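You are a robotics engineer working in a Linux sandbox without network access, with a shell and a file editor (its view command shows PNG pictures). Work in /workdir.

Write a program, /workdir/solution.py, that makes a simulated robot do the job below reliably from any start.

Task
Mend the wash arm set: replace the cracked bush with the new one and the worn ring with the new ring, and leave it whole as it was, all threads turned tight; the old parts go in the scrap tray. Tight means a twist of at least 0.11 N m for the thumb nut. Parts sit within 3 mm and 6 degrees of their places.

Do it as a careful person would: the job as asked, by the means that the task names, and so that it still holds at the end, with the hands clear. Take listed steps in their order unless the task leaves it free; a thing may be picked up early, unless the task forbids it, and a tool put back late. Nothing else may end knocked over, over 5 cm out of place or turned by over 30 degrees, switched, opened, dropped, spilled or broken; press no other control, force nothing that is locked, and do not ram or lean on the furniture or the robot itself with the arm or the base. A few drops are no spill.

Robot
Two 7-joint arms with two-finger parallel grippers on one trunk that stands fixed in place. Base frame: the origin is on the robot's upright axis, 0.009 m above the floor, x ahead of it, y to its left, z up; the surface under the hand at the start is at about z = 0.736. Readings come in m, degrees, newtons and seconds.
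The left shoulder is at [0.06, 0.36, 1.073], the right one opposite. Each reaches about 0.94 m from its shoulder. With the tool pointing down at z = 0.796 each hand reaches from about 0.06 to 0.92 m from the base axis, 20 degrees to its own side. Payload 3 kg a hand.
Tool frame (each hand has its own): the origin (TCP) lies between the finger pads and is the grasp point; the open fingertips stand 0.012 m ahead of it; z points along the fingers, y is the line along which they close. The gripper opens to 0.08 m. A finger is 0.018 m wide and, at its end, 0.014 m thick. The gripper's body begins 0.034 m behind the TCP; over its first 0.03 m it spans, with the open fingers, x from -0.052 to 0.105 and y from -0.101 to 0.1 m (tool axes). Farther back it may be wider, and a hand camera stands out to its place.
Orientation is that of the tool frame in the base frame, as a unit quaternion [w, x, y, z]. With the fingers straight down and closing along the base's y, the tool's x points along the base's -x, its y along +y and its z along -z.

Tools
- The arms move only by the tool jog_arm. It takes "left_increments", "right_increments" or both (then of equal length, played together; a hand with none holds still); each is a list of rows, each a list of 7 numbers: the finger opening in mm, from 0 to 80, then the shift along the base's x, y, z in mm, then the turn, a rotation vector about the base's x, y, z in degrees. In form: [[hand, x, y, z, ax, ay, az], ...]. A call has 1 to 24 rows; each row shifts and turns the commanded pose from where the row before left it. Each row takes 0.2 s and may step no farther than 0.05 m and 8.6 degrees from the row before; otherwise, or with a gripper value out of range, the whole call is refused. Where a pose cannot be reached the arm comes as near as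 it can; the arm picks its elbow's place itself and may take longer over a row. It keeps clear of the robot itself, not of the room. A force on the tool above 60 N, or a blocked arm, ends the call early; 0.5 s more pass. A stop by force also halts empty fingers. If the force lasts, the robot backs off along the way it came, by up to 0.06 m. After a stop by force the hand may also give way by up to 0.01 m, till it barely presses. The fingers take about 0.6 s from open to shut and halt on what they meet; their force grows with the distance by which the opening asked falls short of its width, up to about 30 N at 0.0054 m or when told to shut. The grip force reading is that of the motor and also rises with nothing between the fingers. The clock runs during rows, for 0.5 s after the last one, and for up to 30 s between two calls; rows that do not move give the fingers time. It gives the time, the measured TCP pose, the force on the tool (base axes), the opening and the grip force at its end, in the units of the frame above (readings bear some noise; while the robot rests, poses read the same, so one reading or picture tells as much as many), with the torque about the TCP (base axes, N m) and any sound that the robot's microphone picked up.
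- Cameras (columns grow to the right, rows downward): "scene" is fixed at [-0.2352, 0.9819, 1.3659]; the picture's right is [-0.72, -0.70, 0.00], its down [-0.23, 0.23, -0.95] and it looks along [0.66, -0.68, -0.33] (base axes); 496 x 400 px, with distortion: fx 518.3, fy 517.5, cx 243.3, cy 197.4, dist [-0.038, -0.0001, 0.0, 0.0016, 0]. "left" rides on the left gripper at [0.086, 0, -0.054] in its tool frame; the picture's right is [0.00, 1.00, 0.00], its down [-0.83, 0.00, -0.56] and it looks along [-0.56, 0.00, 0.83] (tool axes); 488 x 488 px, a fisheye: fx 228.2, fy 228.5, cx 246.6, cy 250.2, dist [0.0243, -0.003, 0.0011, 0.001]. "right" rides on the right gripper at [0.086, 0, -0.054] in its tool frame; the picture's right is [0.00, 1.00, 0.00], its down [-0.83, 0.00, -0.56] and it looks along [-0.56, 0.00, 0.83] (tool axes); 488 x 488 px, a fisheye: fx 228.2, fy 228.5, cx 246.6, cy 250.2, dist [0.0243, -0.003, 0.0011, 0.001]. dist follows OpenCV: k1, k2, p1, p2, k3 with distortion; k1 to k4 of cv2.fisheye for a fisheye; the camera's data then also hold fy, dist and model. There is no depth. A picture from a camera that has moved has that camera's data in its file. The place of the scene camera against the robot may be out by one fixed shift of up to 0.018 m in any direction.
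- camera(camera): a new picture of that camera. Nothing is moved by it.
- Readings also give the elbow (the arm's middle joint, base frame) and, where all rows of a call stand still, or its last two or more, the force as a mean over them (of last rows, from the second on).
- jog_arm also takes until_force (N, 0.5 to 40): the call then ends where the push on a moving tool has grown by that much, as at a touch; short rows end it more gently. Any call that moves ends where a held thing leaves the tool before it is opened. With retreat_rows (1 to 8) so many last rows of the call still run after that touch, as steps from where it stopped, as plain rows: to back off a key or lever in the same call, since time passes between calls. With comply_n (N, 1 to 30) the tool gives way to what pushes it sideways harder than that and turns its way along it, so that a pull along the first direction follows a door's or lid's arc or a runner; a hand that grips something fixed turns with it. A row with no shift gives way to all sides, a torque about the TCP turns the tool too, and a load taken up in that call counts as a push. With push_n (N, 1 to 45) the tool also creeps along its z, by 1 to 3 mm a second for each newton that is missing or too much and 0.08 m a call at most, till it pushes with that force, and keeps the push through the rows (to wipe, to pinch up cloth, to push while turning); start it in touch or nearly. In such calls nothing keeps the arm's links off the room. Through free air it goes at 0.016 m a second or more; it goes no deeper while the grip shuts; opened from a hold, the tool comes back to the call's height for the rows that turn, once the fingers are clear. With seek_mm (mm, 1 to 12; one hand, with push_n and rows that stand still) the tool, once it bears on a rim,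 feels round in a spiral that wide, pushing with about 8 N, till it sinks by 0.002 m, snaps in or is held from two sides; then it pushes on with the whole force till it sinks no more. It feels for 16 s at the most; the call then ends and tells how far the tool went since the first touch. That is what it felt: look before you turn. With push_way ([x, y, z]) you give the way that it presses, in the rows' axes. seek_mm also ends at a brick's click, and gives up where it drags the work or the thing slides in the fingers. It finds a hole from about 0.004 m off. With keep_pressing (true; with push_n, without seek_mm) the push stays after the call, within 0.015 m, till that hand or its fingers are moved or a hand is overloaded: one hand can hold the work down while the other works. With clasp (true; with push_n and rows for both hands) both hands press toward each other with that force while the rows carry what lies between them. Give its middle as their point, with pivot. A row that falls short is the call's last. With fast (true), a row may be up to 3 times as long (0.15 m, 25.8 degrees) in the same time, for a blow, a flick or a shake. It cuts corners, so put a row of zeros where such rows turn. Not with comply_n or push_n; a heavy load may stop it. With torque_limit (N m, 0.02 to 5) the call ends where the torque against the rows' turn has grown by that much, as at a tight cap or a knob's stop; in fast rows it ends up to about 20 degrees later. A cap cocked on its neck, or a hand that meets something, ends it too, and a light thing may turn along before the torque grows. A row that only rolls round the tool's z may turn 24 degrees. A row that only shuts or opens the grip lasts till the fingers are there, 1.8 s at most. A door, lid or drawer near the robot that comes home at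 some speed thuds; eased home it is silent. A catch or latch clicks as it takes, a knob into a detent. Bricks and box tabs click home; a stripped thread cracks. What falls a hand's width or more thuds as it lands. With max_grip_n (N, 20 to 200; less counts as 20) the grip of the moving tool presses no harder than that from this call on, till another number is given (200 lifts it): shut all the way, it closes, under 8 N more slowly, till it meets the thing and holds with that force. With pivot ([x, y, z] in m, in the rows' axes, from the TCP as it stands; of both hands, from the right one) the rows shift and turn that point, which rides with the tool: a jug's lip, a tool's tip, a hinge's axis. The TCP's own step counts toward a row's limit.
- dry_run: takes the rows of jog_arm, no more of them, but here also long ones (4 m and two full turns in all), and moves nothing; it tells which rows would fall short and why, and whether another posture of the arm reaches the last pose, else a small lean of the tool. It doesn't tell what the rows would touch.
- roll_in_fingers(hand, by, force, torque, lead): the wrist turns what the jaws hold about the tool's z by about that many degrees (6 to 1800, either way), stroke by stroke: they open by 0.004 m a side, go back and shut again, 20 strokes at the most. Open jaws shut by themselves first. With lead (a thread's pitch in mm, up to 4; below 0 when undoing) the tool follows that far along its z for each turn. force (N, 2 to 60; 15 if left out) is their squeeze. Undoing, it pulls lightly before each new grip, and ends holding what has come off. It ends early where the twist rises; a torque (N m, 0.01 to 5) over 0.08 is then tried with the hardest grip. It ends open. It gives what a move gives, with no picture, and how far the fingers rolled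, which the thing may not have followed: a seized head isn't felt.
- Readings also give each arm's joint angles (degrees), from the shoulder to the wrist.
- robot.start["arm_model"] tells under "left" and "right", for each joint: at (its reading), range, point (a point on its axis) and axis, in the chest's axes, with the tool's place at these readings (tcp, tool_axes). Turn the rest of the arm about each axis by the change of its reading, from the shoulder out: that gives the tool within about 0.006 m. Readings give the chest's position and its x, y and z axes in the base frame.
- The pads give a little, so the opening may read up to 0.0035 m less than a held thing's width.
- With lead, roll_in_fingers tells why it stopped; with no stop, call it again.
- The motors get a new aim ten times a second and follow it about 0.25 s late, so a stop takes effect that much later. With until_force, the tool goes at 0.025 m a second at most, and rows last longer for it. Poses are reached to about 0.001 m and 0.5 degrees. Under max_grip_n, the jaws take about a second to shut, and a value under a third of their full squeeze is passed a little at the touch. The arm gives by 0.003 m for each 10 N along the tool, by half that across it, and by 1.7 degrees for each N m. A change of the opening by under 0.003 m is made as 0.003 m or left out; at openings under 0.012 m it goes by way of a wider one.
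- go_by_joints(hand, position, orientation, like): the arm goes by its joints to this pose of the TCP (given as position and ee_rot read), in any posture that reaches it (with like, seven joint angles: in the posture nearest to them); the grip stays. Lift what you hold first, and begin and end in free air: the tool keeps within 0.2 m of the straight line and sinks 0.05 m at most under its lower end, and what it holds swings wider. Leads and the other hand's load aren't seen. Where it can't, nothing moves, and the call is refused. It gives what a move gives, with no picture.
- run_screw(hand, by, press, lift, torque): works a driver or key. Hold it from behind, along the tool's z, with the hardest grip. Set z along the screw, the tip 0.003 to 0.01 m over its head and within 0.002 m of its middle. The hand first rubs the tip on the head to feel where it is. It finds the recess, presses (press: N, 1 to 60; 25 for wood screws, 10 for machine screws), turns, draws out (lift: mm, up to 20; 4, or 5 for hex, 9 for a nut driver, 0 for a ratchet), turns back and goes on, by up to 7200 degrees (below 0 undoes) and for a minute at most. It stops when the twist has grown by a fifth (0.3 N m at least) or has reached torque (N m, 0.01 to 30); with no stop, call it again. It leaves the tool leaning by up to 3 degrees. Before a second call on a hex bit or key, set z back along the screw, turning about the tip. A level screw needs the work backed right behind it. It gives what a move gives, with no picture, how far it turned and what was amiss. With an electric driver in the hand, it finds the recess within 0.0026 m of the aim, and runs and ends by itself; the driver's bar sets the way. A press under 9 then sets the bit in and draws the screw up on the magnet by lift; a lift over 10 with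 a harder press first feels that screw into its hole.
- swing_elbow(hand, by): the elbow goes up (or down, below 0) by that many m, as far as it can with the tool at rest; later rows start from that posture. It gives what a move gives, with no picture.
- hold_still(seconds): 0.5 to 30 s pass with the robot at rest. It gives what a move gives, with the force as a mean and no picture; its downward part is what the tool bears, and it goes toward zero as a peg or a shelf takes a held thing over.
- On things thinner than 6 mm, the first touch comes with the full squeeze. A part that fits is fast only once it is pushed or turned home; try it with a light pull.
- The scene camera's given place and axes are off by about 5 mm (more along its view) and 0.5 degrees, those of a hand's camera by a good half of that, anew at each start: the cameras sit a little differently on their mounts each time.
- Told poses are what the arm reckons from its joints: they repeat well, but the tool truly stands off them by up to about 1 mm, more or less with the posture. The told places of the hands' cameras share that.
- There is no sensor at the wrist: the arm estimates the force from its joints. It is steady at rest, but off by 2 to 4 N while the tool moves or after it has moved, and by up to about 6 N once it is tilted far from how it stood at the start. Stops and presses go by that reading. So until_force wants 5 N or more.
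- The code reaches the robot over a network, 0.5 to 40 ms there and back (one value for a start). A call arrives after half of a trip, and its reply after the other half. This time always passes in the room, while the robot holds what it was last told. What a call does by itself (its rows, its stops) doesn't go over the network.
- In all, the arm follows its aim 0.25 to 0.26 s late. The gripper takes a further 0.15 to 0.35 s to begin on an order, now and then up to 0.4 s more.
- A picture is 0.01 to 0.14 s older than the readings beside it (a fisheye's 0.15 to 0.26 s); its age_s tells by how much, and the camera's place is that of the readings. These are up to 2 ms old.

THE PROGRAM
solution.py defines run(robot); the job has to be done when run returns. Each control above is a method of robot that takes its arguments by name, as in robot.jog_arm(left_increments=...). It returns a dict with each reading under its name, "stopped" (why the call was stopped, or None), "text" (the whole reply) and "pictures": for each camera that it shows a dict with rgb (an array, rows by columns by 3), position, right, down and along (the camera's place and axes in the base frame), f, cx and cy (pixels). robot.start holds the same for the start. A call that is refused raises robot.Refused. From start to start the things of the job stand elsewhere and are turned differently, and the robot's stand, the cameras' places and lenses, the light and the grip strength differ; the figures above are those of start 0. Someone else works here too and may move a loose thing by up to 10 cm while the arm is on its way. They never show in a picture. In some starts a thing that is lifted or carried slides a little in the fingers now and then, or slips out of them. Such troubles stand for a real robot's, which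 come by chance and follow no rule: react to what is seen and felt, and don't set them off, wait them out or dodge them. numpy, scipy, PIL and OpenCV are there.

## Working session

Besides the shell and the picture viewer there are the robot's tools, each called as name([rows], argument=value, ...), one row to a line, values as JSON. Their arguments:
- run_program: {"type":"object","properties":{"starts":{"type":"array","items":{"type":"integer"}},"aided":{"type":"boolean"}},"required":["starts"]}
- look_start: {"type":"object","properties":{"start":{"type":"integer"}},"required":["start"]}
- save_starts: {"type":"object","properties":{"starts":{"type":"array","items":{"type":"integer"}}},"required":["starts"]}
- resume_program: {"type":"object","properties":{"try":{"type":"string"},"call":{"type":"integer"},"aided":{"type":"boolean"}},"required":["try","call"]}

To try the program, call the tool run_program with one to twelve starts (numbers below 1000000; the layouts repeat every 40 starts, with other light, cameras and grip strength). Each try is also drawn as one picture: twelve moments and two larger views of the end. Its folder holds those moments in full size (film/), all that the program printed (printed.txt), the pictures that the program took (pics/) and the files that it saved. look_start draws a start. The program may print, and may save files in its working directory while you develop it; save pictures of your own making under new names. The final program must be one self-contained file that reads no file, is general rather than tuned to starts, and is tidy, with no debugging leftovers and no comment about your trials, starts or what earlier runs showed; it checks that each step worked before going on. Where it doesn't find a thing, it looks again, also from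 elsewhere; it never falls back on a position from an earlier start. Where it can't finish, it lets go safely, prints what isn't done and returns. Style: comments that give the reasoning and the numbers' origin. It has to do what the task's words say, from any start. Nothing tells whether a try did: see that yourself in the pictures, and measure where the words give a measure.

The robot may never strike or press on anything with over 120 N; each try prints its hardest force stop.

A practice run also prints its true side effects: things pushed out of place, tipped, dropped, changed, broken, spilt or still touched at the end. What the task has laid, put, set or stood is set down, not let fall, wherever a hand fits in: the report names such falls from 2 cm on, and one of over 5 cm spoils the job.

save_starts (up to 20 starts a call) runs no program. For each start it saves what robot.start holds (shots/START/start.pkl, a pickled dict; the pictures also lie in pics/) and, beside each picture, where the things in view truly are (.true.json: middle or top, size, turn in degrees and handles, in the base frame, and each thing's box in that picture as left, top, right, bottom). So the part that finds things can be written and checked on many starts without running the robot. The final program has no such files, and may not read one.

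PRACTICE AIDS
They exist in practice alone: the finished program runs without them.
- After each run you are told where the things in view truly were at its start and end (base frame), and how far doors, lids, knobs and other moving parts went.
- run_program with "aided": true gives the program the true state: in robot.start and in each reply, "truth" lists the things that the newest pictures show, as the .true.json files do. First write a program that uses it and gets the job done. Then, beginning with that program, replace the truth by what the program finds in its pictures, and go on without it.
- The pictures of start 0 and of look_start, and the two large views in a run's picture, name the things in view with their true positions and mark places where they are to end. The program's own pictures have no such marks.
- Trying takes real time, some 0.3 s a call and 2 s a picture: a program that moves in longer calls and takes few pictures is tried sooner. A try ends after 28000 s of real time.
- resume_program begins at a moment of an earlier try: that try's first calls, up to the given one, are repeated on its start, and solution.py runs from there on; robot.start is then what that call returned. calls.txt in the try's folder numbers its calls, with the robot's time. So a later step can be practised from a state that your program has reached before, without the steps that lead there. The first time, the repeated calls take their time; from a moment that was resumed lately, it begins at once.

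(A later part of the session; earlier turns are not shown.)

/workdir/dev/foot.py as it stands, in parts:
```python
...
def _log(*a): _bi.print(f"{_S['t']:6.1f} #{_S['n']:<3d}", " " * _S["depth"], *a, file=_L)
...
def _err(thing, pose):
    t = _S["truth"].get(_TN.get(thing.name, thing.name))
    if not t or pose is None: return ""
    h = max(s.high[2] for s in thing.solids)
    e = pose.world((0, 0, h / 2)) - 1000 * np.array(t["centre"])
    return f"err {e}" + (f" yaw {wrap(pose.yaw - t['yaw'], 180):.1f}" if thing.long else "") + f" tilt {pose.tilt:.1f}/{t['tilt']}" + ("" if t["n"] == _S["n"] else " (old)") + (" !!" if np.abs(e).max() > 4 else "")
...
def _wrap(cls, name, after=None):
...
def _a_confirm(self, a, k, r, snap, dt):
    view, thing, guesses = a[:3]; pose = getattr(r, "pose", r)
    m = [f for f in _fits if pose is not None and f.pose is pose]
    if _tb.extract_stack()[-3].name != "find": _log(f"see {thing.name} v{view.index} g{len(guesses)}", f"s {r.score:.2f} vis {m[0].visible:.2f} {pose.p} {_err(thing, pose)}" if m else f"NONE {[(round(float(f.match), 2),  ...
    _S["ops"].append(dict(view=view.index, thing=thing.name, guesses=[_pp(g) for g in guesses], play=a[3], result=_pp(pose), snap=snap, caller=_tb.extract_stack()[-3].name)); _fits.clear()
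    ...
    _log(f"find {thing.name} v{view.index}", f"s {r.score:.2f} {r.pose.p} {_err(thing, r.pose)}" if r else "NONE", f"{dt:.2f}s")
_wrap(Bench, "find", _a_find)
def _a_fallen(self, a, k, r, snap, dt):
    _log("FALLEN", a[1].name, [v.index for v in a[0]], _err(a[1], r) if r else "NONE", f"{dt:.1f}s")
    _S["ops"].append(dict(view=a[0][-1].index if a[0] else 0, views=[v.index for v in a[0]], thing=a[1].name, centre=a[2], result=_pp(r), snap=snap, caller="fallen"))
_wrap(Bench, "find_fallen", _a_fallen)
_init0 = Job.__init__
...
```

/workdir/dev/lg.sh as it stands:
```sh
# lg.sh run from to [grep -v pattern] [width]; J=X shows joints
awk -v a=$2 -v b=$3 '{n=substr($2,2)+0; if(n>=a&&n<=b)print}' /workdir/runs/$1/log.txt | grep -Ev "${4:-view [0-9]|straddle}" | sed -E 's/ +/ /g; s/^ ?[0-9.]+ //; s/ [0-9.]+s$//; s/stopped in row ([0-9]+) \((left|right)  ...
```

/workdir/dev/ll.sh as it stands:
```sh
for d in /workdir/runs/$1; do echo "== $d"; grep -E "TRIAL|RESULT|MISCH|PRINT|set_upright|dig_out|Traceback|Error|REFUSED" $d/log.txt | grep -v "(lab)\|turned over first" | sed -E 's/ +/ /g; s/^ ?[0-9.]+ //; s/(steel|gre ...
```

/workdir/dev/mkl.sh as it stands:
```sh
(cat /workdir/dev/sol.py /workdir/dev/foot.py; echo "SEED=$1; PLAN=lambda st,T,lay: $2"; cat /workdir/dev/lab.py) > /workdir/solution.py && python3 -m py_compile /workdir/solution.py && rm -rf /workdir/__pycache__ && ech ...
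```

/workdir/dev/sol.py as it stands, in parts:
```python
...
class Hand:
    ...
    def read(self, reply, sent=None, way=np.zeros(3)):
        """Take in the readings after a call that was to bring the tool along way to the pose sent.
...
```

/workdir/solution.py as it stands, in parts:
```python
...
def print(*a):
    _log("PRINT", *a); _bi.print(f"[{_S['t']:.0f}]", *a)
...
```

```bash
cd /workdir && python3 - <<'EOF'
s=open('dev/foot.py').read()
s=s.replace('''    if _tb.extract_stack()[-3].name != "find": _log(''','''    if _tb.extract_stack()[-3].name not in ("find", "measured"): _log(''')
s=s.replace('''_wrap(Bench, "find", _a_find)''','''_wrap(Bench, "find", _a_find)
def _a_held(self, a, k, r, snap, dt):
    view, thing = a[:2]
    _log(f"held {thing.name} v{view.index}", f"s {r.score:.2f} {r.pose.p} {_err(thing, r.pose)}" if r else "NONE", f"{dt:.2f}s")
_wrap(Bench, "find_held", _a_held)''')
open('dev/foot.py','w').write(s)
EOF
sed -n '/#29[0-9] /,/#327 /p' runs/024_start50/log.txt | grep -v "view \|> \|see thumb nut v[0-9]* g1 s 0.7.*tilt 0.[1-9]" | sed -E 's/ +/ /g; s/^ ?[0-9.]+ //; s/ J \[.*//; s/-0\. /0 /g; s/0\. /0 /g' | cut -c1-250 | tail -42
```

```text
#291 find stand v71 s 0.84 [705.4 72.4 751.9] err [-0.6 0.4 -0.6] yaw -0.7 tilt 0.0/0 0.01s
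#291 see thumb nut v71 g1 s 0.63 vis 1.00 [707.2 72.7 901.7] err [ 0.2 0.7 -1.3] tilt 0.1/0 0.01s
#291 see thumb nut v71 g1 s 0.62 vis 1.00 [707.4 73. 901.5] err [ 0.4 1. -1.5] tilt 0.3/0 0.01s
#291 see thumb nut v71 g1 s 0.62 vis 1.00 [707.4 72.9 901.5] err [ 0.4 0.9 -1.5] tilt 0.2/0 0.01s
#291 see thumb nut v71 g1 s 0.62 vis 1.00 [707.4 72.9 901.5] err [ 0.4 0.9 -1.5] tilt 0.2/0 0.01s
#291 see thumb nut v71 g1 s 0.62 vis 1.00 [707.5 73. 901.4] err [ 0.4 1. -1.6] tilt 0.4/0 0.01s
#291 see thumb nut v71 g1 s 0.62 vis 1.00 [707.2 72.7 901.7] err [ 0.2 0.7 -1.3] tilt 0.1/0 0.01s
#291 see thumb nut v71 g1 s 0.61 vis 1.00 [707.6 73.2 901.3] err [ 0.5 1.1 -1.7] tilt 0.6/0 0.01s
#291 see thumb nut v71 g1 s 0.63 vis 1.00 [707.1 72.6 901.8] err [ 0.1 0.6 -1.2] tilt 0.2/0 0.01s
#291 see thumb nut v71 g1 s 0.61 vis 1.00 [707.7 73.2 901.3] err [ 0.6 1.2 -1.7] tilt 0.6/0 0.01s
#296 find stand v72 s 0.81 [705.4 72.4 751.9] err [-0.6 0.4 -0.6] yaw 0.2 tilt 0.0/0 0.01s
#296 see thumb nut v72 g1 s 0.64 vis 1.00 [705.7 72.3 879.8] err [-0.3 0.3 -0.2] tilt 0.0/0 0.01s
#299 find stand v73 s 0.82 [705.7 72.3 751.9] err [-0.3 1.3 -0.6] yaw -0.7 tilt 0.0/0 0.01s
#299 see thumb nut v73 g1 s 0.65 vis 1.00 [705.9 72.1 878.7] err [-0.1 1.1 -0.3] tilt 0.0/0 0.01s
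#302 find stand v74 s 0.82 [705.5 72.2 751.9] err [-0.5 1.2 -0.6] yaw -0.5 tilt 0.0/0 0.01s
#302 see thumb nut v74 g1 s 0.66 vis 1.00 [705.7 72.1 877.8] err [-0.3 1.1 -0.2] tilt 0.0/0 0.01s
#305 find stand v75 s 0.82 [705.7 72.2 751.9] err [-0.3 1.2 -0.6] yaw -0.8 tilt 0.0/0 0.01s
#305 see thumb nut v75 g1 s 0.65 vis 1.00 [705.9 71.9 876.8] err [-0.1 0.9 -0.2] tilt 0.0/0 0.01s
#308 find stand v76 s 0.82 [706. 72.5 751.9] err [0 1.5 -0.6] yaw -0.8 tilt 0.0/0 0.01s
#308 see thumb nut v76 g1 s 0.66 vis 1.00 [706. 72.2 875.9] err [0 1.2 -0.1] tilt 0.0/0 0.01s
#311 find stand v77 s 0.82 [705.8 72.3 751.9] err [-0.2 1.3 -0.6] yaw -0.8 tilt 0.0/0 0.01s
#311 see thumb nut v77 g1 s 0.67 vis 1.00 [705.8 72.1 874.8] err [-0.2 1.1 -0.2] tilt 0.0/0 0.01s
#314 find stand v78 s 0.82 [705.6 72.3 751.9] err [-0.4 1.3 -0.6] yaw 0.3 tilt 0.0/0 0.01s
#314 see thumb nut v78 g1 s 0.66 vis 1.00 [705.7 72.1 873.9] err [-0.3 1.1 -0.1] tilt 0.0/0 0.01s
#317 find stand v79 s 0.80 [705.5 71.9 751.9] err [-0.5 0.9 -0.6] yaw 0.2 tilt 0.0/0 0.01s
#317 see thumb nut v79 g1 s 0.67 vis 1.00 [705.7 71.9 873.7] err [-0.3 0.9 -0.3] tilt 0.0/0 0.01s
#321 find stand v80 s 0.62 [705.4 71.4 751.9] err [-0.6 -0.6 -0.6] yaw 0.5 tilt 0.0/0 0.42s
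#321 see thumb nut v80 g1 s 0.63 vis 1.00 [705.5 71.5 872.8] err [-0.5 -0.5 -0.2] tilt 0.0/0 0.01s
#326 find stand v81 s 0.80 [705.4 71.6 751.9] err [-0.6 -0.4 -0.6] yaw 0.3 tilt 0.0/0 0.01s
#326 see thumb nut v81 g1 s 0.65 vis 1.00 [705.4 71.6 872.8] err [-0.6 -0.4 -0.2] tilt 0.0/0 0.01s
```

```bash
cd /workdir && awk '{n=substr($2,2)+0; if(n>=309&&n<=326)print}' runs/024_start50/log.txt | grep -E "jog_|roll" | sed -E 's/ +/ /g; s/ J \[.*//; s/-0\. /0 /g; s/0\. /0 /g' | cut -c1-330; echo; grep -h " roll " runs/024*/log.txt | sed -E 's/ +/ /g; s/ J \[.*//; s/.*by.: ([0-9]+).* M (\[[^]]*\])/\1 \2/' | cut -c1-170 | head -30
```

```text
 514.3 #309 jog_ l 13 [ 0 0 -0.9 0 0.1 -264. ] {'torque_limit': 0.4} -> [705.8 71.4 889. ] o 34.8 F [ 0.2 -0.1 1.8] M [0.16, 0.08, 0.09]
 517.8 #310 jog_ l 13 [ 0 0 0 0 -0.1 264. ] -> [706. 71.2 888.9] o 47.6 F [ 2.4 -0.4 -0.1] M [0.26, 0.28, 0.02]
 522.2 #312 jog_ l 13 [ 0 0 -0.9 0.2 0 -264. ] {'torque_limit': 0.4} -> [706.2 71.2 888.2] o 35.2 F [0.1 1.5 0.8] M [0.2, 0.14, 0.11]
 525.9 #313 jog_ l 13 [ 0 0 0 -0.2 0 264. ] -> [705.5 71.2 888.5] o 48.0 F [1.8 0.2 0.3] M [0.21, 0.33, 0.02]
 529.0 #315 jog_ l 6 [ 0 0 -0.3 0 0 -99.4] {'torque_limit': 0.4} -> [705.8 71.1 888. ] o 35.0 F [-0.3 -1. 2. ] M [0.1, 0.19, 0.04]
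 531.1 #316 jog_ l 6 [ 0 0 0 0 0 99.4] -> [705.7 71. 887.3] o 48.0 F [ 1.5 -0.7 1.4] M [0.25, 0.27, 0.17]
 550.1 #318 roll l 1 [0 0 0 0 0 0] {'hand': 'left', 'by': 360, 'torque': 0.25, 'lead': 1.25} -> [705.4 71.7 886.9] o 54.4 F [2.4 0.6 0.4] M [0.14, 0.31, 0.01] the twist at the wrist rose to the torque asked for
 551.4 #319 jog_ l 1 [0 0 0 0 0 0.] -> [705.4 71.7 886.9] o 47.6 F [2.5 0.5 0.4] M [0.15, 0.32, 0.0]
 552.2 #320 jog_ l 1 [ 0 0 0 -0.3 0.1 0 ] -> [705.5 71.8 886.9] o 47.6 F [2.6 0.4 0.9] M [0.15, 0.4, 0.05]
 553.8 #322 jog_ l 1 [0 0 1.9 0 0 0 ] -> [705.8 71.8 888.8] o 47.6 F [ 2.9 0.8 -0.4] M [0.01, 0.32, -0.01]
 567.3 #323 roll l 1 [0 0 0 0 0 0] {'hand': 'left', 'by': 12, 'torque': 0.25, 'lead': 1.25} -> [705.7 72.3 889.2] o 54.4 F [0.8 0.5 0.9] M [0.11, 0.12, 0.13] the twist at the wrist rose to the torque asked for
 568.2 #324 jog_ l 1 [0 0 0 0 0 0.] -> [705.7 72.3 889.2] o 48.4 F [0.8 0.4 0.9] M [0.13, 0.12, 0.13]
 568.9 #325 jog_ l 1 [ 0 0 0 0.2 -0.1 0 ] -> [705.7 72.3 889.2] o 48.4 F [0.6 0.3 0.8] M [0.14, 0.11, 0.13]

360 [0.09, -0.22, -0.09]
360 [-0.21, -0.22, -0.21] the twist at the wrist rose to the torque asked for
12 [0.09, -0.19, -0.14]
360 [-0.11, -0.23, -0.26] the twist at the wrist rose to the torque asked for
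12 [0.01, -0.31, -0.05] the twist at the wrist rose to the torque asked for
360 [-0.23, 0.11, 0.06] the twist at the wrist rose to the torque asked for
12 [-0.04, 0.15, 0.12] the twist at the wrist rose to the torque asked for
360 [-0.2, -0.05, -0.21] the twist at the wrist rose to the torque asked for
12 [-0.16, 0.17, 0.01] the twist at the wrist rose to the torque asked for
360 [0.06, 0.0, 0.04] the twist at the wrist rose to the torque asked for
12 [-0.08, 0.02, 0.07] the twist at the wrist rose to the torque asked for
360 [-0.02, 0.08, 0.08] the twist at the wrist rose to the torque asked for
12 [-0.13, -0.05, 0.0] the twist at the wrist rose to the torque asked for
360 [0.03, 0.07, 0.1] the twist at the wrist rose to the torque asked for
12 [0.17, -0.29, 0.28] the twist at the wrist rose to the torque asked for
360 [0.13, 0.0, 0.11] the twist at the wrist rose to the torque asked for
12 [0.02, 0.07, 0.07] the twist at the wrist rose to the torque asked for
360 [-0.15, 0.1, -0.08] the twist at the wrist rose to the torque asked for
12 [-0.26, 0.07, -0.03] the twist at the wrist rose to the torque asked for
360 [0.06, -0.01, 0.01] the twist at the wrist rose to the torque asked for
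12 [-0.16, 0.21, -0.12] the twist at the wrist rose to the torque asked for
360 [-0.12, 0.08, 0.05] the twist at the wrist rose to the torque asked for
12 [0.01, 0.14, 0.09]
360 [-0.07, -0.04, 0.08] the twist at the wrist rose to the torque asked for
12 [-0.32, 0.0, -0.11] the twist at the wrist rose to the torque asked for
360 [0.14, 0.31, 0.01] the twist at the wrist rose to the torque asked for
12 [0.11, 0.12, 0.13] the twist at the wrist rose to the torque asked for
360 [-0.21, 0.16, 0.24]
360 [-0.16, 0.09, 0.21] the twist at the wrist rose to the torque asked for
12 [-0.16, 0.11, 0.31] the twist at the wrist rose to the torque asked for
```

```bash
cd /workdir && cat dev/sm.py; ls runs | cut -c1-3 | uniq -c | tr '\n' ' '; python3 dev/sm.py '01[2-9]*' 2>/dev/null | grep -B1 "^ stand #" | grep -v "^--" | paste - - | cut -c1-200; python3 dev/sm.py '020*' | grep -B1 "^ stand #" | grep -v "^--"| paste - - | cut -c1-200; grep -n "roll_in" runs/024_start50/calls.txt runs/024_start47/calls.txt | cut -c1-400
```

```text
"summary of runs: stand moves, big errors, misses"
import sys,glob,re,numpy as np
from rec import *
for r in runs(*sys.argv[1:]):
    print('==',r.name);last=None;o2=[]
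    for o in r.ops:
        if o['thing']=='stand' and o['result'] and o['view']>4 and r.views[o['view']]['side']==r.views[4]['side']:
            p=P(o['result']);t=r.truth(o['view'],make_stand())
            if t is None: continue
            c=np.array([*t.p[:2],t.yaw])
            if last is not None and abs(c-last).max()>1.5: o2.append(f"#{r.views[o['view']]['n']}:{np.rint(c-last).astype(int).tolist()}")
            last=c
    print(' stand',' '.join(o2))
    for l in open(r.d+'/log.txt'):
        if float(l.split()[0] if l[:6].strip().replace('.','').isdigit() else 99)<25 and (' see ' in l or ' find ' in l): continue
        if ('!!' in l and '(old)' not in l) or 'NONE' in l or ('PRINT' in l and 'Done' not in l) or 'REFUSED' in l or 'out of reach' in l or 'thud' in l or 'crack ' in l: print(re.sub(' +',' ',l.rstrip())[:140])
      1 003       1 004       1 005       1 006       1 007       1 008       1 009       8 010       8 011       3 012       8 013       4 014      10 015      12 016      12 017      12 018      12 019      12 020       4 021       3 022       8 023      12 024 == 013_start4	 stand #318:[1, 1, -9]
== 015_start1	 stand #355:[-1, 0, -3]
== 015_start4	 stand #300:[-9, 1, -1] #353:[-2, 1, 0] #543:[0, 0, -4]
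== 016_start17	 stand #173:[3, 9, 3]
== 016_start22	 stand #276:[0, -1, -10]
== 016_start35	 stand #191:[-5, 0, -1]
== 018_start13	 stand #55:[0, -1, 227]
== 018_start21	 stand #270:[-1, 1, -3]
== 020_start64	 stand #273:[0, 0, -3]
runs/024_start50/calls.txt:318:318 550.1 s roll_in_fingers
runs/024_start50/calls.txt:323:323 567.3 s roll_in_fingers
runs/024_start47/calls.txt:243:243 418.6 s roll_in_fingers
runs/024_start47/calls.txt:248:248 434.5 s roll_in_fingers
```

```bash
cd /workdir && cat > dev/rt.py <<'EOF'
import numpy as np
def run(robot):
    def show(tag):
        r=robot.camera(camera=SIDE)
        print(tag,[(t['name'][:5],t['yaw']) for t in r['truth'] if t['name'] in('service stand','thumb nut')])
    show('begin')
    for k in PLAN:
        r=robot.roll_in_fingers(hand=SIDE,lead=1.25,**k)
        print(k,round(r['time']),r['stopped'],{a:b for a,b in r.items() if not a.startswith(('left','right','chest','text','truth','pictures','time','stopped','head'))}); show(' ')
EOF
(echo "SIDE='left';PLAN=[dict(by=360),dict(by=12,torque=0.25),dict(by=12,torque=0.25)]"; cat dev/rt.py) > solution.py
```

```text
(no output)
```

resume_program(try="024_start50", call=317, aided=true)

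```text
start 50: the program ran to its end; ended at 596 s after 7 calls; force stops 0; side effects: none; picture: runs/025_start50/film.png
truly, at the start (base frame, m): new bush middle [0.551, 0.298, 0.76], turned -104.0 degrees; grey wash arm middle [0.706, 0.071, 0.822], turned -94.0 degrees; new ring middle [0.514, 0.214, 0.759], turned -36.0 degrees; steel rinse arm middle [0.706, 0.071, 0.861], turned -94.0 degrees; thumb nut middle [0.706, 0.071, 0.882], turned -94.0 degrees; cracked bush middle [0.706, 0.071, 0.8], turned -94.0 degrees; worn ring middle [0.706, 0.071, 0.843], turned -94.0 degrees; scrap tray top [0.582, -0.232, 0.756], turned -94.0 degrees; scrap tray middle [0.582, -0.232, 0.767], turned -94.0 degrees; service stand middle [0.706, 0.071, 0.819], turned -94.0 degrees; red crew t-shirt middle [0.728, -0.494, 0.79], its own corners (two of the hem, then the upper outer ends) [[0.634, -0.496, 0.749], [0.739, -0.476, 0.748], [0.64, -0.617, 0.758], [0.663, -0.43, 0.747]], the middle of its top edge [0.836, -0.532, 0.751], 12% lying open; green kit board middle [0.676, 0.073, 0.749], turned -94.0 degrees; wash arm leaflet middle [0.95, 0.056, 0.879], turned -94.0 degrees
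truly, at the end (base frame, m): new bush middle [0.706, 0.071, 0.8], turned 128.0 degrees; grey wash arm middle [0.706, 0.071, 0.822], turned -134.0 degrees; new ring middle [0.706, 0.072, 0.843], turned -167.0 degrees; steel rinse arm middle [0.706, 0.072, 0.861], turned -133.0 degrees; thumb nut middle [0.706, 0.072, 0.882], turned -147.0 degrees; cracked bush middle [0.58, -0.243, 0.764], turned -61.0 degrees; worn ring middle [0.585, -0.194, 0.763], turned -93.0 degrees; scrap tray top [0.582, -0.232, 0.756], turned -94.0 degrees; service stand middle [0.706, 0.072, 0.819], turned -137.0 degrees; green kit board middle [0.676, 0.073, 0.749], turned -94.0 degrees; wash arm leaflet middle [0.95, 0.056, 0.879], turned -94.0 degrees; scrap tray middle [0.582, -0.232, 0.767], turned -94.0 degrees; red crew t-shirt middle [0.728, -0.494, 0.79], its own corners (two of the hem, then the upper outer ends) [[0.634, -0.496, 0.749], [0.739, -0.476, 0.748], [0.64, -0.617, 0.758], [0.663, -0.43, 0.747]], the middle of its top edge [0.836, -0.532, 0.751], 12% lying open
begin [('thumb', 108.0), ('servi', -94.0)]
{'by': 360} 568 it turns too hard, or the strokes slip, at about 0.77 N m {'fingers rolled': 236.0, 'strokes': 5}
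  [('thumb', -141.0), ('servi', -131.0)]
{'by': 12, 'torque': 0.25} 582 the twist at the wrist rose to the torque asked for {'fingers rolled': 1.0, 'strokes': 2}
  [('thumb', -144.0), ('servi', -134.0)]
{'by': 12, 'torque': 0.25} 596 the twist at the wrist rose to the torque asked for {'fingers rolled': 1.0, 'strokes': 2}
  [('thumb', -147.0), ('servi', -137.0)]
```

```bash
cd /workdir; ls; ls dev | head -80; cat solution.py; wc -l dev/sol.py
```

```text
dev
pics
runs
shots
solution.py
start0
truth.py
base.py
base2.py
base3.py
chaos.py
cols.py
cov.py
d1.py
d2.py
d3.py
d4.py
d5.py
d6.py
d7.py
dims.py
dims2.py
dr.py
e1.py
e2.py
e3.py
e4.py
e5.py
e6.py
e7.py
e8.py
ed.py
foot.py
geo.py
jr.py
k1.py
kin.py
lab.py
lg.sh
ll.sh
mk.sh
mkc.sh
mkl.sh
mont.py
o1.py
o10.py
o11.py
o12.py
o13.py
o14.py
o15.py
o16.py
o2.py
o3.py
o4.py
o5.py
o6.py
o7.py
o8.py
o9.py
rec.py
rt.py
sd.py
sm.py
smoke.py
sol.py
sol_v1.py
sol_v2.py
sol_v3.py
sol_v4.py
sol_v5a.py
t1.py
t10.py
t2.py
t3.py
t4.py
t5.py
t5b.py
t5c.py
t6.py
t7.py
t8.py
t9.py
te.py
tr.py
v1.py
w1.py
SIDE='left';PLAN=[dict(by=360),dict(by=12,torque=0.25),dict(by=12,torque=0.25)]
import numpy as np
def run(robot):
    def show(tag):
        r=robot.camera(camera=SIDE)
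        print(tag,[(t['name'][:5],t['yaw']) for t in r['truth'] if t['name'] in('service stand','thumb nut')])
    show('begin')
    for k in PLAN:
        r=robot.roll_in_fingers(hand=SIDE,lead=1.25,**k)
        print(k,round(r['time']),r['stopped'],{a:b for a,b in r.items() if not a.startswith(('left','right','chest','text','truth','pictures','time','stopped','head'))}); show(' ')
1932 dev/sol.py
```

```bash
cd /workdir; sed -n 1,420p dev/sol.py
```

```text
"""Mend the wash arm set: swap its cracked bush and worn ring for the new ones.

The set is a stack on the spindle of a loose stand. From the foot up: bush, grey
wash arm, ring, steel rinse arm, thumb nut. The hand nearer to the stand strips the
stack and builds it up again. The other hand fetches and carries what the first
cannot reach; a part changes hands, or grips, by being laid down on the green board.

Everything is found in the hand cameras, by fitting the edges of a model to the
picture. Nothing is trusted to stay put: each part is looked at right before it is
gripped, and its place in the fingers is measured before it is set down.

Lengths are in mm, angles in degrees and forces in N. The sizes of the things were
measured in calibrated pictures; those of the hand come from the robot's data.
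"""
import time
from dataclasses import dataclass, field, replace
from functools import cached_property, lru_cache
from itertools import islice
from typing import Callable, NamedTuple

import cv2
import numpy as np
from scipy.spatial.transform import Rotation

CARRY = 166        # TCP over the board in transit: a held part passes 10 over the nut
CLOSE_LOOK = 55    # height over the grip from which a lying part is measured
LEAN = 47          # tool lean at which the palm passes the spindle to reach the bush
MARGIN = 3         # least gap planned to anything that is not to be touched
TOUCH = 7          # a touch: over the force estimate's error of 2 to 4 N
SETTLE = 0.45      # s: a picture is up to 0.26 s old, and the arm sways a little longer
PITCH = 1.25       # the stud's M8 thread
TIGHT = 0.25       # N m: the 0.11 asked for, and a margin for the wrist's estimate
RUNNING = 0.4      # N m that the estimate stays under on a running thread; the loose stand turns along at 0.9
STROKE = 264       # one turn of the wrist on the nut, of the 328 that its joint has
WRIST = 212        # from the TCP back to where the wrist's axes meet
STRETCH = 797      # from the shoulder to there; the arm is at its end at 805
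MOVED = 130        # how far round its last place a thing is sought: it may have been moved by 100
MEETING = 540      # ahead of the trunk, where a part passes from hand to hand
TIPPED = 30        # tilt beyond which a part may not fall back on its foot when it is laid down
ATTEMPTS = 12      # grips that one part may take on its way, changes of hand included

UP = np.array([0.0, 0.0, 1.0])


class Mishap(Exception):
    """A step went wrong in a way that a fresh look and another attempt can mend."""


class Stuck(Exception):
    """The job cannot go on."""


class Buried(Stuck):
    """A part lies where no hand can grip it."""


# ---------------------------------------------------------------------------------
# Geometry
# ---------------------------------------------------------------------------------

def turn(x=0.0, y=0.0, z=0.0):
    """The matrix of a rotation vector."""
    return cv2.Rodrigues(np.radians([float(x), y, z]))[0]


def turn_vector(matrix):
    return Rotation.from_matrix(matrix).as_rotvec(degrees=True)


def wrap(angle, period=360):
    return (angle + period / 2) % period - period / 2


def unit(vector):
    return vector / (np.linalg.norm(vector) + 1e-6)


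def apart(a, b):
    """Horizontal distance."""
    return np.linalg.norm(np.asarray(a)[..., :2] - np.asarray(b)[..., :2], axis=-1)


def grid(*axes):
    return np.stack(np.meshgrid(*axes, indexing="ij"), -1).reshape(-1, len(axes)).astype(float)


class Pose:
    """A frame: its origin p and its axes R."""

    def __init__(self, p=(0, 0, 0), R=np.eye(3)):
        self.p, self.R = np.array(p, float), R

    def world(self, points):
        return np.asarray(points, float) @ self.R.T + self.p

    def local(self, points):
        return (np.asarray(points, float) - self.p) @ self.R

    def __matmul__(self, other):
        return Pose(self.world(other.p), self.R @ other.R)

    def inverse(self):
        return Pose(-self.p @ self.R, self.R.T)

    def nudged(self, by):
        """Shifted by by[:3] and turned by by[3:], both in its own axes."""
        return self @ Pose(by[:3], turn(*by[3:]))

    def toward(self, other, share):
        return Pose(self.p + share * (other.p - self.p), turn(*share * turn_vector(other.R @ self.R.T)) @ self.R)

    def differs(self, other, lever):
        """By how much the frames differ at the origin, or by their turn at the end of a lever."""
        turned = np.radians(np.linalg.norm(turn_vector(other.R @ self.R.T)))
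        return max(np.linalg.norm(other.p - self.p), lever * turned)

    @property
    def yaw(self):
        return np.degrees(np.arctan2(-self.R[0, 1], self.R[1, 1]))

    @property
    def tilt(self):
        return np.degrees(np.arccos(np.clip(self.R[2, 2], -1, 1)))


def upright(p, yaw):
    return Pose(p, turn(z=yaw))


class Solid(NamedTuple):
    """A box, or the upright cylinder that fills it."""
    low: tuple
    high: tuple
    round: bool = False

    def gap(self, points):
        """How far points stay from it as they come down from above."""
        low, high = np.array(self.low), np.array(self.high)
        off, half = abs(points[:, :2] - (low + high)[:2] / 2), (high - low)[:2] / 2
        beside = np.hypot(*off.T) - half[0] if self.round else (off - half).max(1)
        return np.maximum(beside, points[:, 2] - high[2]).min()

    def hides(self, eye, points):
        """Which of the points lie behind it."""
        rays = points - eye + 1e-9
        a, b = (self.low - eye) / rays, (self.high - eye) / rays
        enter, leave = np.minimum(a, b).max(-1), np.maximum(a, b).min(-1)
        return (enter < leave) & (0 < leave) & (leave < 0.99)

    def points(self):
        """Points throughout it, closer together than the spindle is thick."""
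        if self.round:
            return np.vstack([circle(radius, z, 16)[:, :3] for z in (self.low[2], self.high[2])
                              for radius in np.arange(self.high[0], 0, -14)])
        return grid(*(np.linspace(a, b, int((b - a) / 14) + 2) for a, b in zip(self.low, self.high)))


def block(half_x, half_y, z0, z1):
    return Solid((-half_x, -half_y, z0), (half_x, half_y, z1))


def post(radius, z0, z1):
    return Solid((-radius, -radius, z0), (radius, radius, z1), True)


# ---------------------------------------------------------------------------------
# Models. An outline is an array of edge points, each followed by the edge's
# direction, as seen from an eye. A thing's origin is the middle of its foot, and
# its x runs along its long side.
# ---------------------------------------------------------------------------------

def line(a, b, step=3.0):
    a, b = np.array(a, float), np.array(b, float)
    length = np.linalg.norm(b - a)
    count = max(2, int(length / step))
    along = (np.arange(count)[:, None] + 0.5) / count
    return np.hstack([a + along * (b - a), np.tile((b - a) / length, (count, 1))])


def circle(radius, z, count=48, x=0):
    angle = np.arange(count) * 2 * np.pi / count
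    out = np.column_stack([np.cos(angle), np.sin(angle), np.zeros(count)])
    return np.hstack([radius * out + (x, 0, z), np.cross(UP, out)])


def ball(eye, centre, radius):
    ray = unit(eye - centre)
    across = unit(np.cross(ray, (1, 0, 0)))
    return circle(radius, 0, 12) @ np.kron(np.eye(2), [across, np.cross(ray, across), ray]) + (*centre, 0, 0, 0)


def both_ends(edges):
    """The edges, and the same again half a turn round."""
    edges = np.vstack(edges)
    return np.vstack([edges, edges * (-1, -1, 1, -1, -1, 1)])


def rectangle(x, y, z, step=4, corner=0):
    return both_ends([line((x, corner - y, z), (x, y - corner, z), step), line((x - corner, y, z), (corner - x, y, z), step)])


def grazing(eye, radius, side):
    """Where a ray from the eye grazes a circle round the origin, in the plane."""
    angle = np.arctan2(eye[1], eye[0]) + side * np.arccos(min(1, radius / np.hypot(*eye)))
    return radius * np.array([np.cos(angle), np.sin(angle)])


def near_side(eye, radius, z):
    rim = circle(radius, z)
    return rim[rim[:, :2] @ eye[:2] > radius ** 2]


def drum(eye, radius, z0, z1, bore):
    """A cylinder with a bore: the end that faces the eye, the flanks and the near side of the other end."""
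    facing = [z0] * int(eye[2] < z0) + [z1] * int(eye[2] > z1)
    edges = [edge for z in facing for edge in (circle(radius, z), circle(bore, z, 24))]
    if not facing or np.hypot(*eye[:2]) > 1.5 * radius:
        edges += [near_side(eye, radius, z) for z in (z0, z1) if z not in facing]
        for side in (1, -1):
            flank = grazing(eye[:2], radius, side)
            edges.append(line((*flank, z0), (*flank, z1), 2))
    return np.vstack(edges)


def rod(eye, stations, z0, z1, rounding):
    """The flanks of a bar with rounded corners on either side of a hub; stations are (x, half width)."""
    edges, across = [], np.array([eye[2] - (z0 + z1) / 2, -eye[1]])
    for side in (1, -1):
        ends = []
        for x, half in stations:
            rays = grid([rounding - half, half - rounding], [z0 + rounding, z1 - rounding]) - eye[1:]
            outmost = rays[np.argmax(side * rays @ across / np.hypot(*rays.T))]
            ends.append((x, *(eye[1:] + outmost + grazing(-outmost, rounding, -side))))
        edges += [line(a, b, 4) for a, b in zip(ends, ends[1:])]
    return np.vstack(edges + [edge * (-1, 1, 1, -1, 1, 1) for edge in edges])


def nut_outline(eye):
    """The knob. From below, the neck stands out against it by its shaded side alone."""
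    knob = drum(eye, 18, 5, 18, 4)
    if eye[2] > 5:
        return knob
    return np.vstack([knob[apart(knob, (0, 0)) > 12], near_side(eye, 12, 5), near_side(eye, 12, 0), circle(4.5, 0, 24)])


def wash_arm_outline(eye):
    edges = [rod(eye, [(26, 16.8), (60, 18.4), (145, 10.9)], 0, 18.1, 2.2), drum(eye, 25, 0, 28, 8.4)]
    for end in (149.8, -149.8):
        z = 2 if eye[0] / end > 1 else 16       # from beyond it, the lower corner stands out
        edges.append(line((end, -7, z), (end, 7, z), 1.2))
    for x, y in ((50, 0), (80, 3), (110, 0), (137, 3)) if eye[2] > 20 else ():      # the nozzles' slots
        edges.append(both_ends([line((x + side, y - 3, 20.2), (x + side, y + 3, 20.2), 1.5) for side in (1, -1)]))
    return np.vstack(edges)


def rinse_arm_outline(eye):
    edges = [drum(eye, 18, 0, 22, 8.4), rod(eye, [(20, 6.5), (128, 6.5)], 1.5, 14.5, 6.5),
             rod(eye, [(131, 7.7), (139, 7.7)], 0.3, 15.7, 7.7)]
    near = 6.7 * unit((eye - 8 * UP) * (0, 1, 1))
    for end in (139.7, -139.7):         # from beyond it, the far side of an end cap stands out
        middle, half = (end, 0, 8) + near * np.sign(1 - eye[0] / end), 0.6 * np.cross(near, (1, 0, 0))
        edges.append(line(middle - half, middle + half, 1))
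    edges += [ball(eye, (side * x, 0, 17.5), 4.8) for x in (45, 78, 111) for side in (1, -1) if near[2] > -4]    # the nozzles
    return np.vstack(edges)


def tray_outline(eye):
    """Its rim and the near side of its foot, without the round corners."""
    rim, foot = (rectangle(64, 48.8, z, corner=8) for z in (28.3, 3.5))
    return np.vstack([rim, foot[np.cross(eye - foot[:, :3], foot[:, 3:])[:, 2] > 0]])


def board_outline(eye):
    return rectangle(*BOARD, 0, 12)


def finger_outline(opening):
    """The black pads and white fingers as the hand's own camera sees them, in tool axes."""
    ends = np.array([[(9, 9.2, -4), (9, 9.2, 8)], [(9, 14.1, -4), (9, 14.1, 8)],
                     [(9, 1, 9), (9, 8, 9)], [(-9, 1, -5.5), (-9, 7, -5.5)],
                     [(7, 9.2, -4.8), (-7, 9.2, -4.8)], [(9, 15.3, -6), (9, 24.9, -20)]])
    ends[..., 1] += opening / 2
    return np.vstack([line(*(pair * (1, side, 1)), 1.2) for pair in ends for side in (1, -1)])


def hand_solids(opening):
    """In tool axes: palm, wrist, the box opposite the camera, and the splayed fingers."""
    solids = [block(20, 102, -100, -33), block(45, 45, -200, -100),
              Solid((-53, -18, -100), (-20, 18, -44))]
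    for side in (1, -1):
        for inner, outer, z0, z1 in ((0, 14.5, -5, 12), (3, 21, -14, -5), (9, 28, -33, -14)):
            y0, y1 = sorted(side * (opening / 2 + y) for y in (inner, outer))
            solids.append(Solid((-10, y0, z0), (10, y1, z1)))
    return solids


@lru_cache
def hand_points(opening):
    camera = Solid((20, -24, -100), (112, 24, -46))
    return np.vstack([solid.points() for solid in hand_solids(opening) + [camera]])


@dataclass(eq=False)
class Thing:
    name: str
    outline: Callable
    solids: list
    patch: np.ndarray     # level points on its upper side that show its colour
    colour: tuple         # logs of red to green, blue to green and green to the board's
    long: bool = True     # whether its yaw matters
    pose: Pose = field(default=None, kw_only=True)
    doubt: float = field(default=10, kw_only=True)      # how far off that pose may be
    dropped: bool = field(default=False, kw_only=True)

    def stance(self, pose):
        return pose

    def facing(self, pose, frame):
        """Of the poses that look like the given one, that whose y is nearest to the frame's."""
        x, y, _ = frame.R[:, 1] @ pose.R
        spin = np.degrees(np.arctan2(-x, y))
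        return pose @ Pose(R=turn(z=spin - self.long * wrap(spin, 180)))


@dataclass(eq=False)
class Part(Thing):
    width: float = 0      # between the jaws
    seat: float = 0       # its foot over the board when it sits on the spindle
    grip: float = 16      # TCP over its foot: the fingertips, 12 lower, stay off the board
    back: float = 0       # TCP from its bore, towards the camera
    lean: float = 0       # of the tool, at the spindle
    spare: tuple = ()     # further (back, width) by which to take it after a fall
    reversible: bool = False
    places: list = field(default_factory=list)      # where it has been brought to be laid down

    @property
    def height(self):
        return max(solid.high[2] for solid in self.solids)

    @property
    def middle(self):
        return self.height / 2 * UP

    @cached_property
    def points(self):
        return np.vstack([solid.points() for solid in self.solids])

    def spun(self, pose, axes):
        """The pose, turned about the part's middle."""
        return pose @ Pose(self.middle, axes) @ Pose(-self.middle)

    def handles(self):
        """Copies of it for each way to take it, the best first."""
        handles = [self] + [replace(self, back=back, width=width) for back, width in self.spare]
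        if self.pose.tilt > TIPPED:       # off its middle, so that the other hand has room as well
            handles.sort(key=lambda handle: not handle.back)
        if self.dropped:                  # higher up, should it lie on something
            handles += [replace(handle, grip=handle.grip + 4) for handle in handles]
        return handles

    def stance(self, pose):
        """The upright pose by which to grip it and keep clear of it, however it lies. On its side it reaches lower."""
        depth = max(self.height, self.width * np.sin(np.radians(pose.tilt))) / 2
        return upright(pose.world(self.middle) - depth * UP, np.degrees(np.arctan2(pose.R[1, 0], pose.R[0, 0])))


def round_part(name, colour, radius, height, bore=9, **handling):
    return Part(name, lambda eye: drum(eye, radius, 0, height, bore), [post(radius, 0, height)],
                circle((radius + bore) / 2, height, 16)[:, :3], colour, False, 2 * radius, **handling)


def make_bush(name, colour):
    return round_part(name, colour, 21, 16, seat=40, grip=16.5, lean=LEAN, reversible=True)


def make_ring(name, colour):
    # Any lower, and the palm would stand on the stud while the ring is in its seat.
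    return round_part(name, colour, 15, 14, seat=84, grip=16.5, reversible=True)


def make_nut():
    return replace(round_part("thumb nut", (0.02, -0.02, -1.0), 18, 18, bore=4, seat=SHAFT), outline=nut_outline)


def make_wash_arm():
    # Its hub sits too deep for the fingers, so it is held by a blade, so far out
    # that the box on the hand's back passes the spindle by 8.
    patch = both_ends([line((30, y, 17), (140, y, 17), 12) for y in (-8, 8)])[:, :3]
    return Part("grey wash arm", wash_arm_outline, [post(25, 0, 28), block(85, 19, 2, 22), block(150, 16, 2, 22)], patch,
                (-0.03, 0.03, -0.15), width=38, seat=56, grip=14.5, back=69, spare=((100, 31),))


def make_rinse_arm():
    # Steel mirrors whatever is round it; only the brass nozzles have a colour of their own.
    patch = both_ends([circle(2, 18, 4, x) for x in (45, 78, 111)])[:, :3]
    return Part("steel rinse arm", rinse_arm_outline, [post(18, 0, 22), block(140, 8, 0, 21)], patch,
                (0.19, -0.87, -0.33), width=36, seat=98, grip=15, spare=((30, 13), (61, 13), (95, 13)))


def make_stand():
    base = rectangle(*PLATE)
    # The plate counts as lower than it is by the margin, so that what lies on it can be gripped.
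    return Thing("stand", lambda eye: base, [block(75, 60, 0, PLATE[2] - MARGIN), post(14, 0, 40), post(8, 0, STUD)],
                 rectangle(66, 50, PLATE[2], 12)[:, :3], (0.02, -0.05, 0.2))


def make_whole_set():
    """The stand with all on it, known by its plate and its nut."""
    stand, nut = make_stand(), make_nut()

    def outline(eye):
        return np.vstack([stand.outline(eye), nut.outline(eye - nut.seat * UP) + (0, 0, nut.seat, 0, 0, 0)])

    return replace(stand, outline=outline, solids=[post(21, 13, 98), block(150, 19, 58, 78), block(140, 8, 98, 119)])


def make_tray():
    walls = [Solid((-65, y, 0), (65, y + 4, 30)) for y in (-50, 46)]
    walls += [Solid((x, -50, 0), (x + 4, 50, 30)) for x in (-65, 61)]
    return Thing("scrap tray", tray_outline, walls, grid(range(-54, 55, 12), range(-40, 41, 10), [29]), (0.75, -0.17, -0.65))
```

```bash
cd /workdir; grep -n "def screw_on" dev/sol.py; sed -n "$(grep -n 'def unscrew' dev/sol.py | head -1 | cut -d: -f1),+130p" dev/sol.py; cat dev/rt.py
```

```text
1746:    def screw_on(self):
    def unscrew(self):
        """Turn the nut off its thread, in long strokes, and end holding it."""
        bench, hand, nut = self.bench, self.main, self.bench.nut
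        start, stand_yaw = self.stroke_ends()[0], bench.stand.pose.yaw
        hand.jaws = nut.width + 12
        self.travel(hand, Aim(bench.stand.pose.p, start))
        # The first stroke is short, to see that the nut gives before the loose stand does.
        for by in [20] + [STROKE] * 16:
            risen = self.straddle_nut(start)
            if abs(wrap(bench.stand.pose.yaw - stand_yaw)) > 12:
                raise Stuck("the stand turns along with the thumb nut")
            hand.roll(0, by, PITCH * by / 360, torque_limit=RUNNING if by == STROKE else 5)
            if abs(hand.opening - nut.width) > 4:
                raise Mishap("the jaws did not shut on the thumb nut")
            # The thread is 7.5 long. Near its end, a pull far under the stand's weight tells.
            if risen > 5.4:
                gripped, before = hand.aim, hand.tool.p[2]
                hand.feel(gripped.at(before + 6), force=6)
                if hand.tool.p[2] > before + 2.5:
                    nut.pose = upright(hand.tool.p - nut.grip * UP, hand.tool.yaw)
                    hand.take(nut, nut.width)
                    return
                hand.go(gripped)
            hand.roll(nut.width + 12, start - hand.aim.yaw, 0)
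        raise Stuck("the thumb nut does not come off")

    def screw_on(self):
        """Run the nut down its thread and tighten it."""
        bench, hand, nut = self.bench, self.main, self.bench.nut
        start = self.stroke_ends()[1]
        if hand.part:
            # It bears on the stud; half a mm more presses it into the thread with 2 N.
            hand.roll(0, -STROKE, -PITCH * STROKE / 360 - 0.5)
            hand.part = None
            hand.roll(nut.width + 12, start - hand.aim.yaw, 0)
        else:
            hand.jaws = nut.width + 12
            self.travel(hand, Aim(bench.stand.pose.p, start))
        # Long strokes stop too late for a thread that comes tight, so they end 0.7 over the seat.
        for _ in range(14):
            by = min(STROKE, (self.straddle_nut(start) - 0.7) / PITCH * 360)
            if by < 60:
                break
            hand.roll(0, -by, -PITCH * by / 360, torque_limit=RUNNING)
            hand.roll(nut.width + 12, start - hand.aim.yaw, 0)
        else:
            raise Stuck("the thumb nut does not run down its thread")
        # It is tight when, in its seat, it has twice in a row met the torque.
        tight = 0
        for _ in range(6):
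            hand.read(self.robot.roll_in_fingers(hand=hand.side, by=12 if tight else 360, torque=TIGHT, lead=PITCH))
            tight = tight + 1 if "rose to the torque" in hand.stopped else 0
            hand.set_jaws(nut.width + 12)
            hand.go(hand.aim)
            if self.straddle_nut(hand.aim.yaw) < 1.5 and tight > 1:
                return
        raise Stuck("the thumb nut does not come tight in its seat")

    # ----- the steps

    def persist(self, part, attempt):
        """Repeat attempt() till it tells that the part has arrived, recovering from mishaps."""
        upset, mishaps = False, []
        for _ in range(ATTEMPTS):
            try:
                if upset:
                    self.recover(part)
                upset = False
                if attempt():
                    return
            except Mishap as mishap:
                print(f"Trying again: {mishap}.")
                part.dropped |= str(mishap) in mishaps      # then it may not lie as it seems to
                upset, mishaps = True, mishaps + [str(mishap)]
            except Buried:
                self.dig_out(part)
        raise Stuck(f"the {part.name} has not arrived after {ATTEMPTS} attempts")

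    def dig_out(self, part):
        """Free a part that has come to lie against another, or under an arm on the spindle."""
        bench = self.bench
        points = part.pose.world(part.points)[:, None]
        for other in bench.parts:
            loose = other not in (part, *bench.stack) and not bench.in_tray(other.pose.p)
            if loose and apart(points, other.pose.world(other.points)).min() < 25 and self.best_grip(other, self.main, 0):
                self.persist(other, lambda: self.lay_down(self.pick_up(other, self.main, 0), self.main, 0) or True)
                return
        if bench.wash_arm not in bench.stack or apart(part.pose.p, bench.stand.pose.p) > 260:
            raise Stuck(f"neither hand can get at the {part.name}")
        top = bench.stack[-1]
        self.lay_aside(top)
        self.lay_ready(part)
        self.mount(top)

    def lay_aside(self, part):
        def attempt():
            if part in self.bench.stack or part.dropped and self.best_grip(part, self.main, 0):
                self.lay_down(self.pick_up(part, self.main, 0), self.main, 0)
            return True

        self.persist(part, attempt)

    def lay_ready(self, part):
        """Move a part that has been dropped, or that the main hand could not grip once the arms below it are on."""
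        def attempt():
            grips = self.grips(self.main, part, part.pose, 0, 20, self.with_arms_on(part), 2 * MARGIN)
            if part.dropped or not self.first_in_reach((self.main, aim) for _, aim in grips[:3]):
                self.lay_down(self.pick_up(part, self.main, 0), self.main, 0)
            return True

        self.persist(part, attempt)

    def scrap(self, part):
        bench = self.bench

        def attempt():
            taker = self.nearer_hand(bench.tray)
            if not bench.in_tray(part.pose.p) or part.dropped and self.best_grip(part, taker, 0):
                hand = self.pick_up(part, taker, 0)
                # Only the upright hand fits into the tray.
                if hand.aim.lean or not self.carry_to(hand, lambda: self.tray_places(hand), 8):
                    self.lay_down(hand, taker, 0)
            return bench.in_tray(part.pose.p)

        self.persist(part, attempt)

    def check_tray(self):
        bench = self.bench
        hand = self.nearer_hand(bench.tray)
        self.travel(hand, Aim(bench.tray.pose.p + bench.board.R @ (-80, 0, CARRY + 30), bench.board.yaw))
        view = hand.look()
import numpy as np
def run(robot):
    def show(tag):
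        r=robot.camera(camera=SIDE)
        print(tag,[(t['name'][:5],t['yaw']) for t in r['truth'] if t['name'] in('service stand','thumb nut')])
    show('begin')
    for k in PLAN:
        r=robot.roll_in_fingers(hand=SIDE,lead=1.25,**k)
        print(k,round(r['time']),r['stopped'],{a:b for a,b in r.items() if not a.startswith(('left','right','chest','text','truth','pictures','time','stopped','head'))}); show(' ')
```

```bash
cd /workdir; (echo "SIDE='left';PLAN=[dict(by=360,torque=0.25,force=6),dict(by=12,torque=0.25,force=6),dict(by=12,torque=0.25,force=6)]"; cat dev/rt.py) > solution.py; sh dev/lg.sh 024_start50 314 326 2>/dev/null | cut -c1-260
```

```text
#314 find stand v78 s 0.82 [705.6 72.3 751.9] err [-0.4 1.3 -0.6] yaw 0.3
#314 see thumb nut v78 g1 s 0.66 vis 1.00 [705.7 72.1 873.9] err [-0.3 1.1 -0.1]
#315 l 6 [ 0 0 -0.3 0 0 -99.4] {'torque_limit': 0.4} -> [705.8 71.1 888. ] o 35.0 F [-0.3 -1. 2. ] 
#316 l 6 [ 0 0 0 0 0 99.4] -> [705.7 71. 887.3] o 48.0 F [ 1.5 -0.7 1.4] 
#317 find stand v79 s 0.80 [705.5 71.9 751.9] err [-0.5 0.9 -0.6] yaw 0.2
#317 see thumb nut v79 g1 s 0.67 vis 1.00 [705.7 71.9 873.7] err [-0.3 0.9 -0.3]
#318 roll l 1 [0 0 0 0 0 0] {'hand': 'left', 'by': 360, 'torque': 0.25, 'lead': 1.25} -> [705.4 71.7 886.9] o 54.4 F [2.4 0.6 0.4] the twist at the wrist rose to the torque asked for {'fingers rolled': 230.0, 'strokes': 3}
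#319 l 1 [0 0 0 0 0 0.] -> [705.4 71.7 886.9] o 47.6 F [2.5 0.5 0.4] 
#320 l 1 [ 0 0 0 -0.3 0.1 0 ] -> [705.5 71.8 886.9] o 47.6 F [2.6 0.4 0.9] 
#321 find stand v80 s 0.62 [705.4 71.4 751.9] err [-0.6 -0.6 -0.6] yaw 0.5
#321 see thumb nut v80 g1 s 0.63 vis 1.00 [705.5 71.5 872.8] err [-0.5 -0.5 -0.2]
#322 l 1 [0 0 1.9 0 0 0 ] -> [705.8 71.8 888.8] o 47.6 F [ 2.9 0.8 -0.4] 
#323 roll l 1 [0 0 0 0 0 0] {'hand': 'left', 'by': 12, 'torque': 0.25, 'lead': 1.25} -> [705.7 72.3 889.2] o 54.4 F [0.8 0.5 0.9] the twist at the wrist rose to the torque asked for {'fingers rolled': 1.0, 'strokes': 2}
#324 l 1 [0 0 0 0 0 0.] -> [705.7 72.3 889.2] o 48.4 F [0.8 0.4 0.9] 
#325 l 1 [ 0 0 0 0.2 -0.1 0 ] -> [705.7 72.3 889.2] o 48.4 F [0.6 0.3 0.8] 
#326 find stand v81 s 0.80 [705.4 71.6 751.9] err [-0.6 -0.4 -0.6] yaw 0.3
#326 see thumb nut v81 g1 s 0.65 vis 1.00 [705.4 71.6 872.8] err [-0.6 -0.4 -0.2]
```

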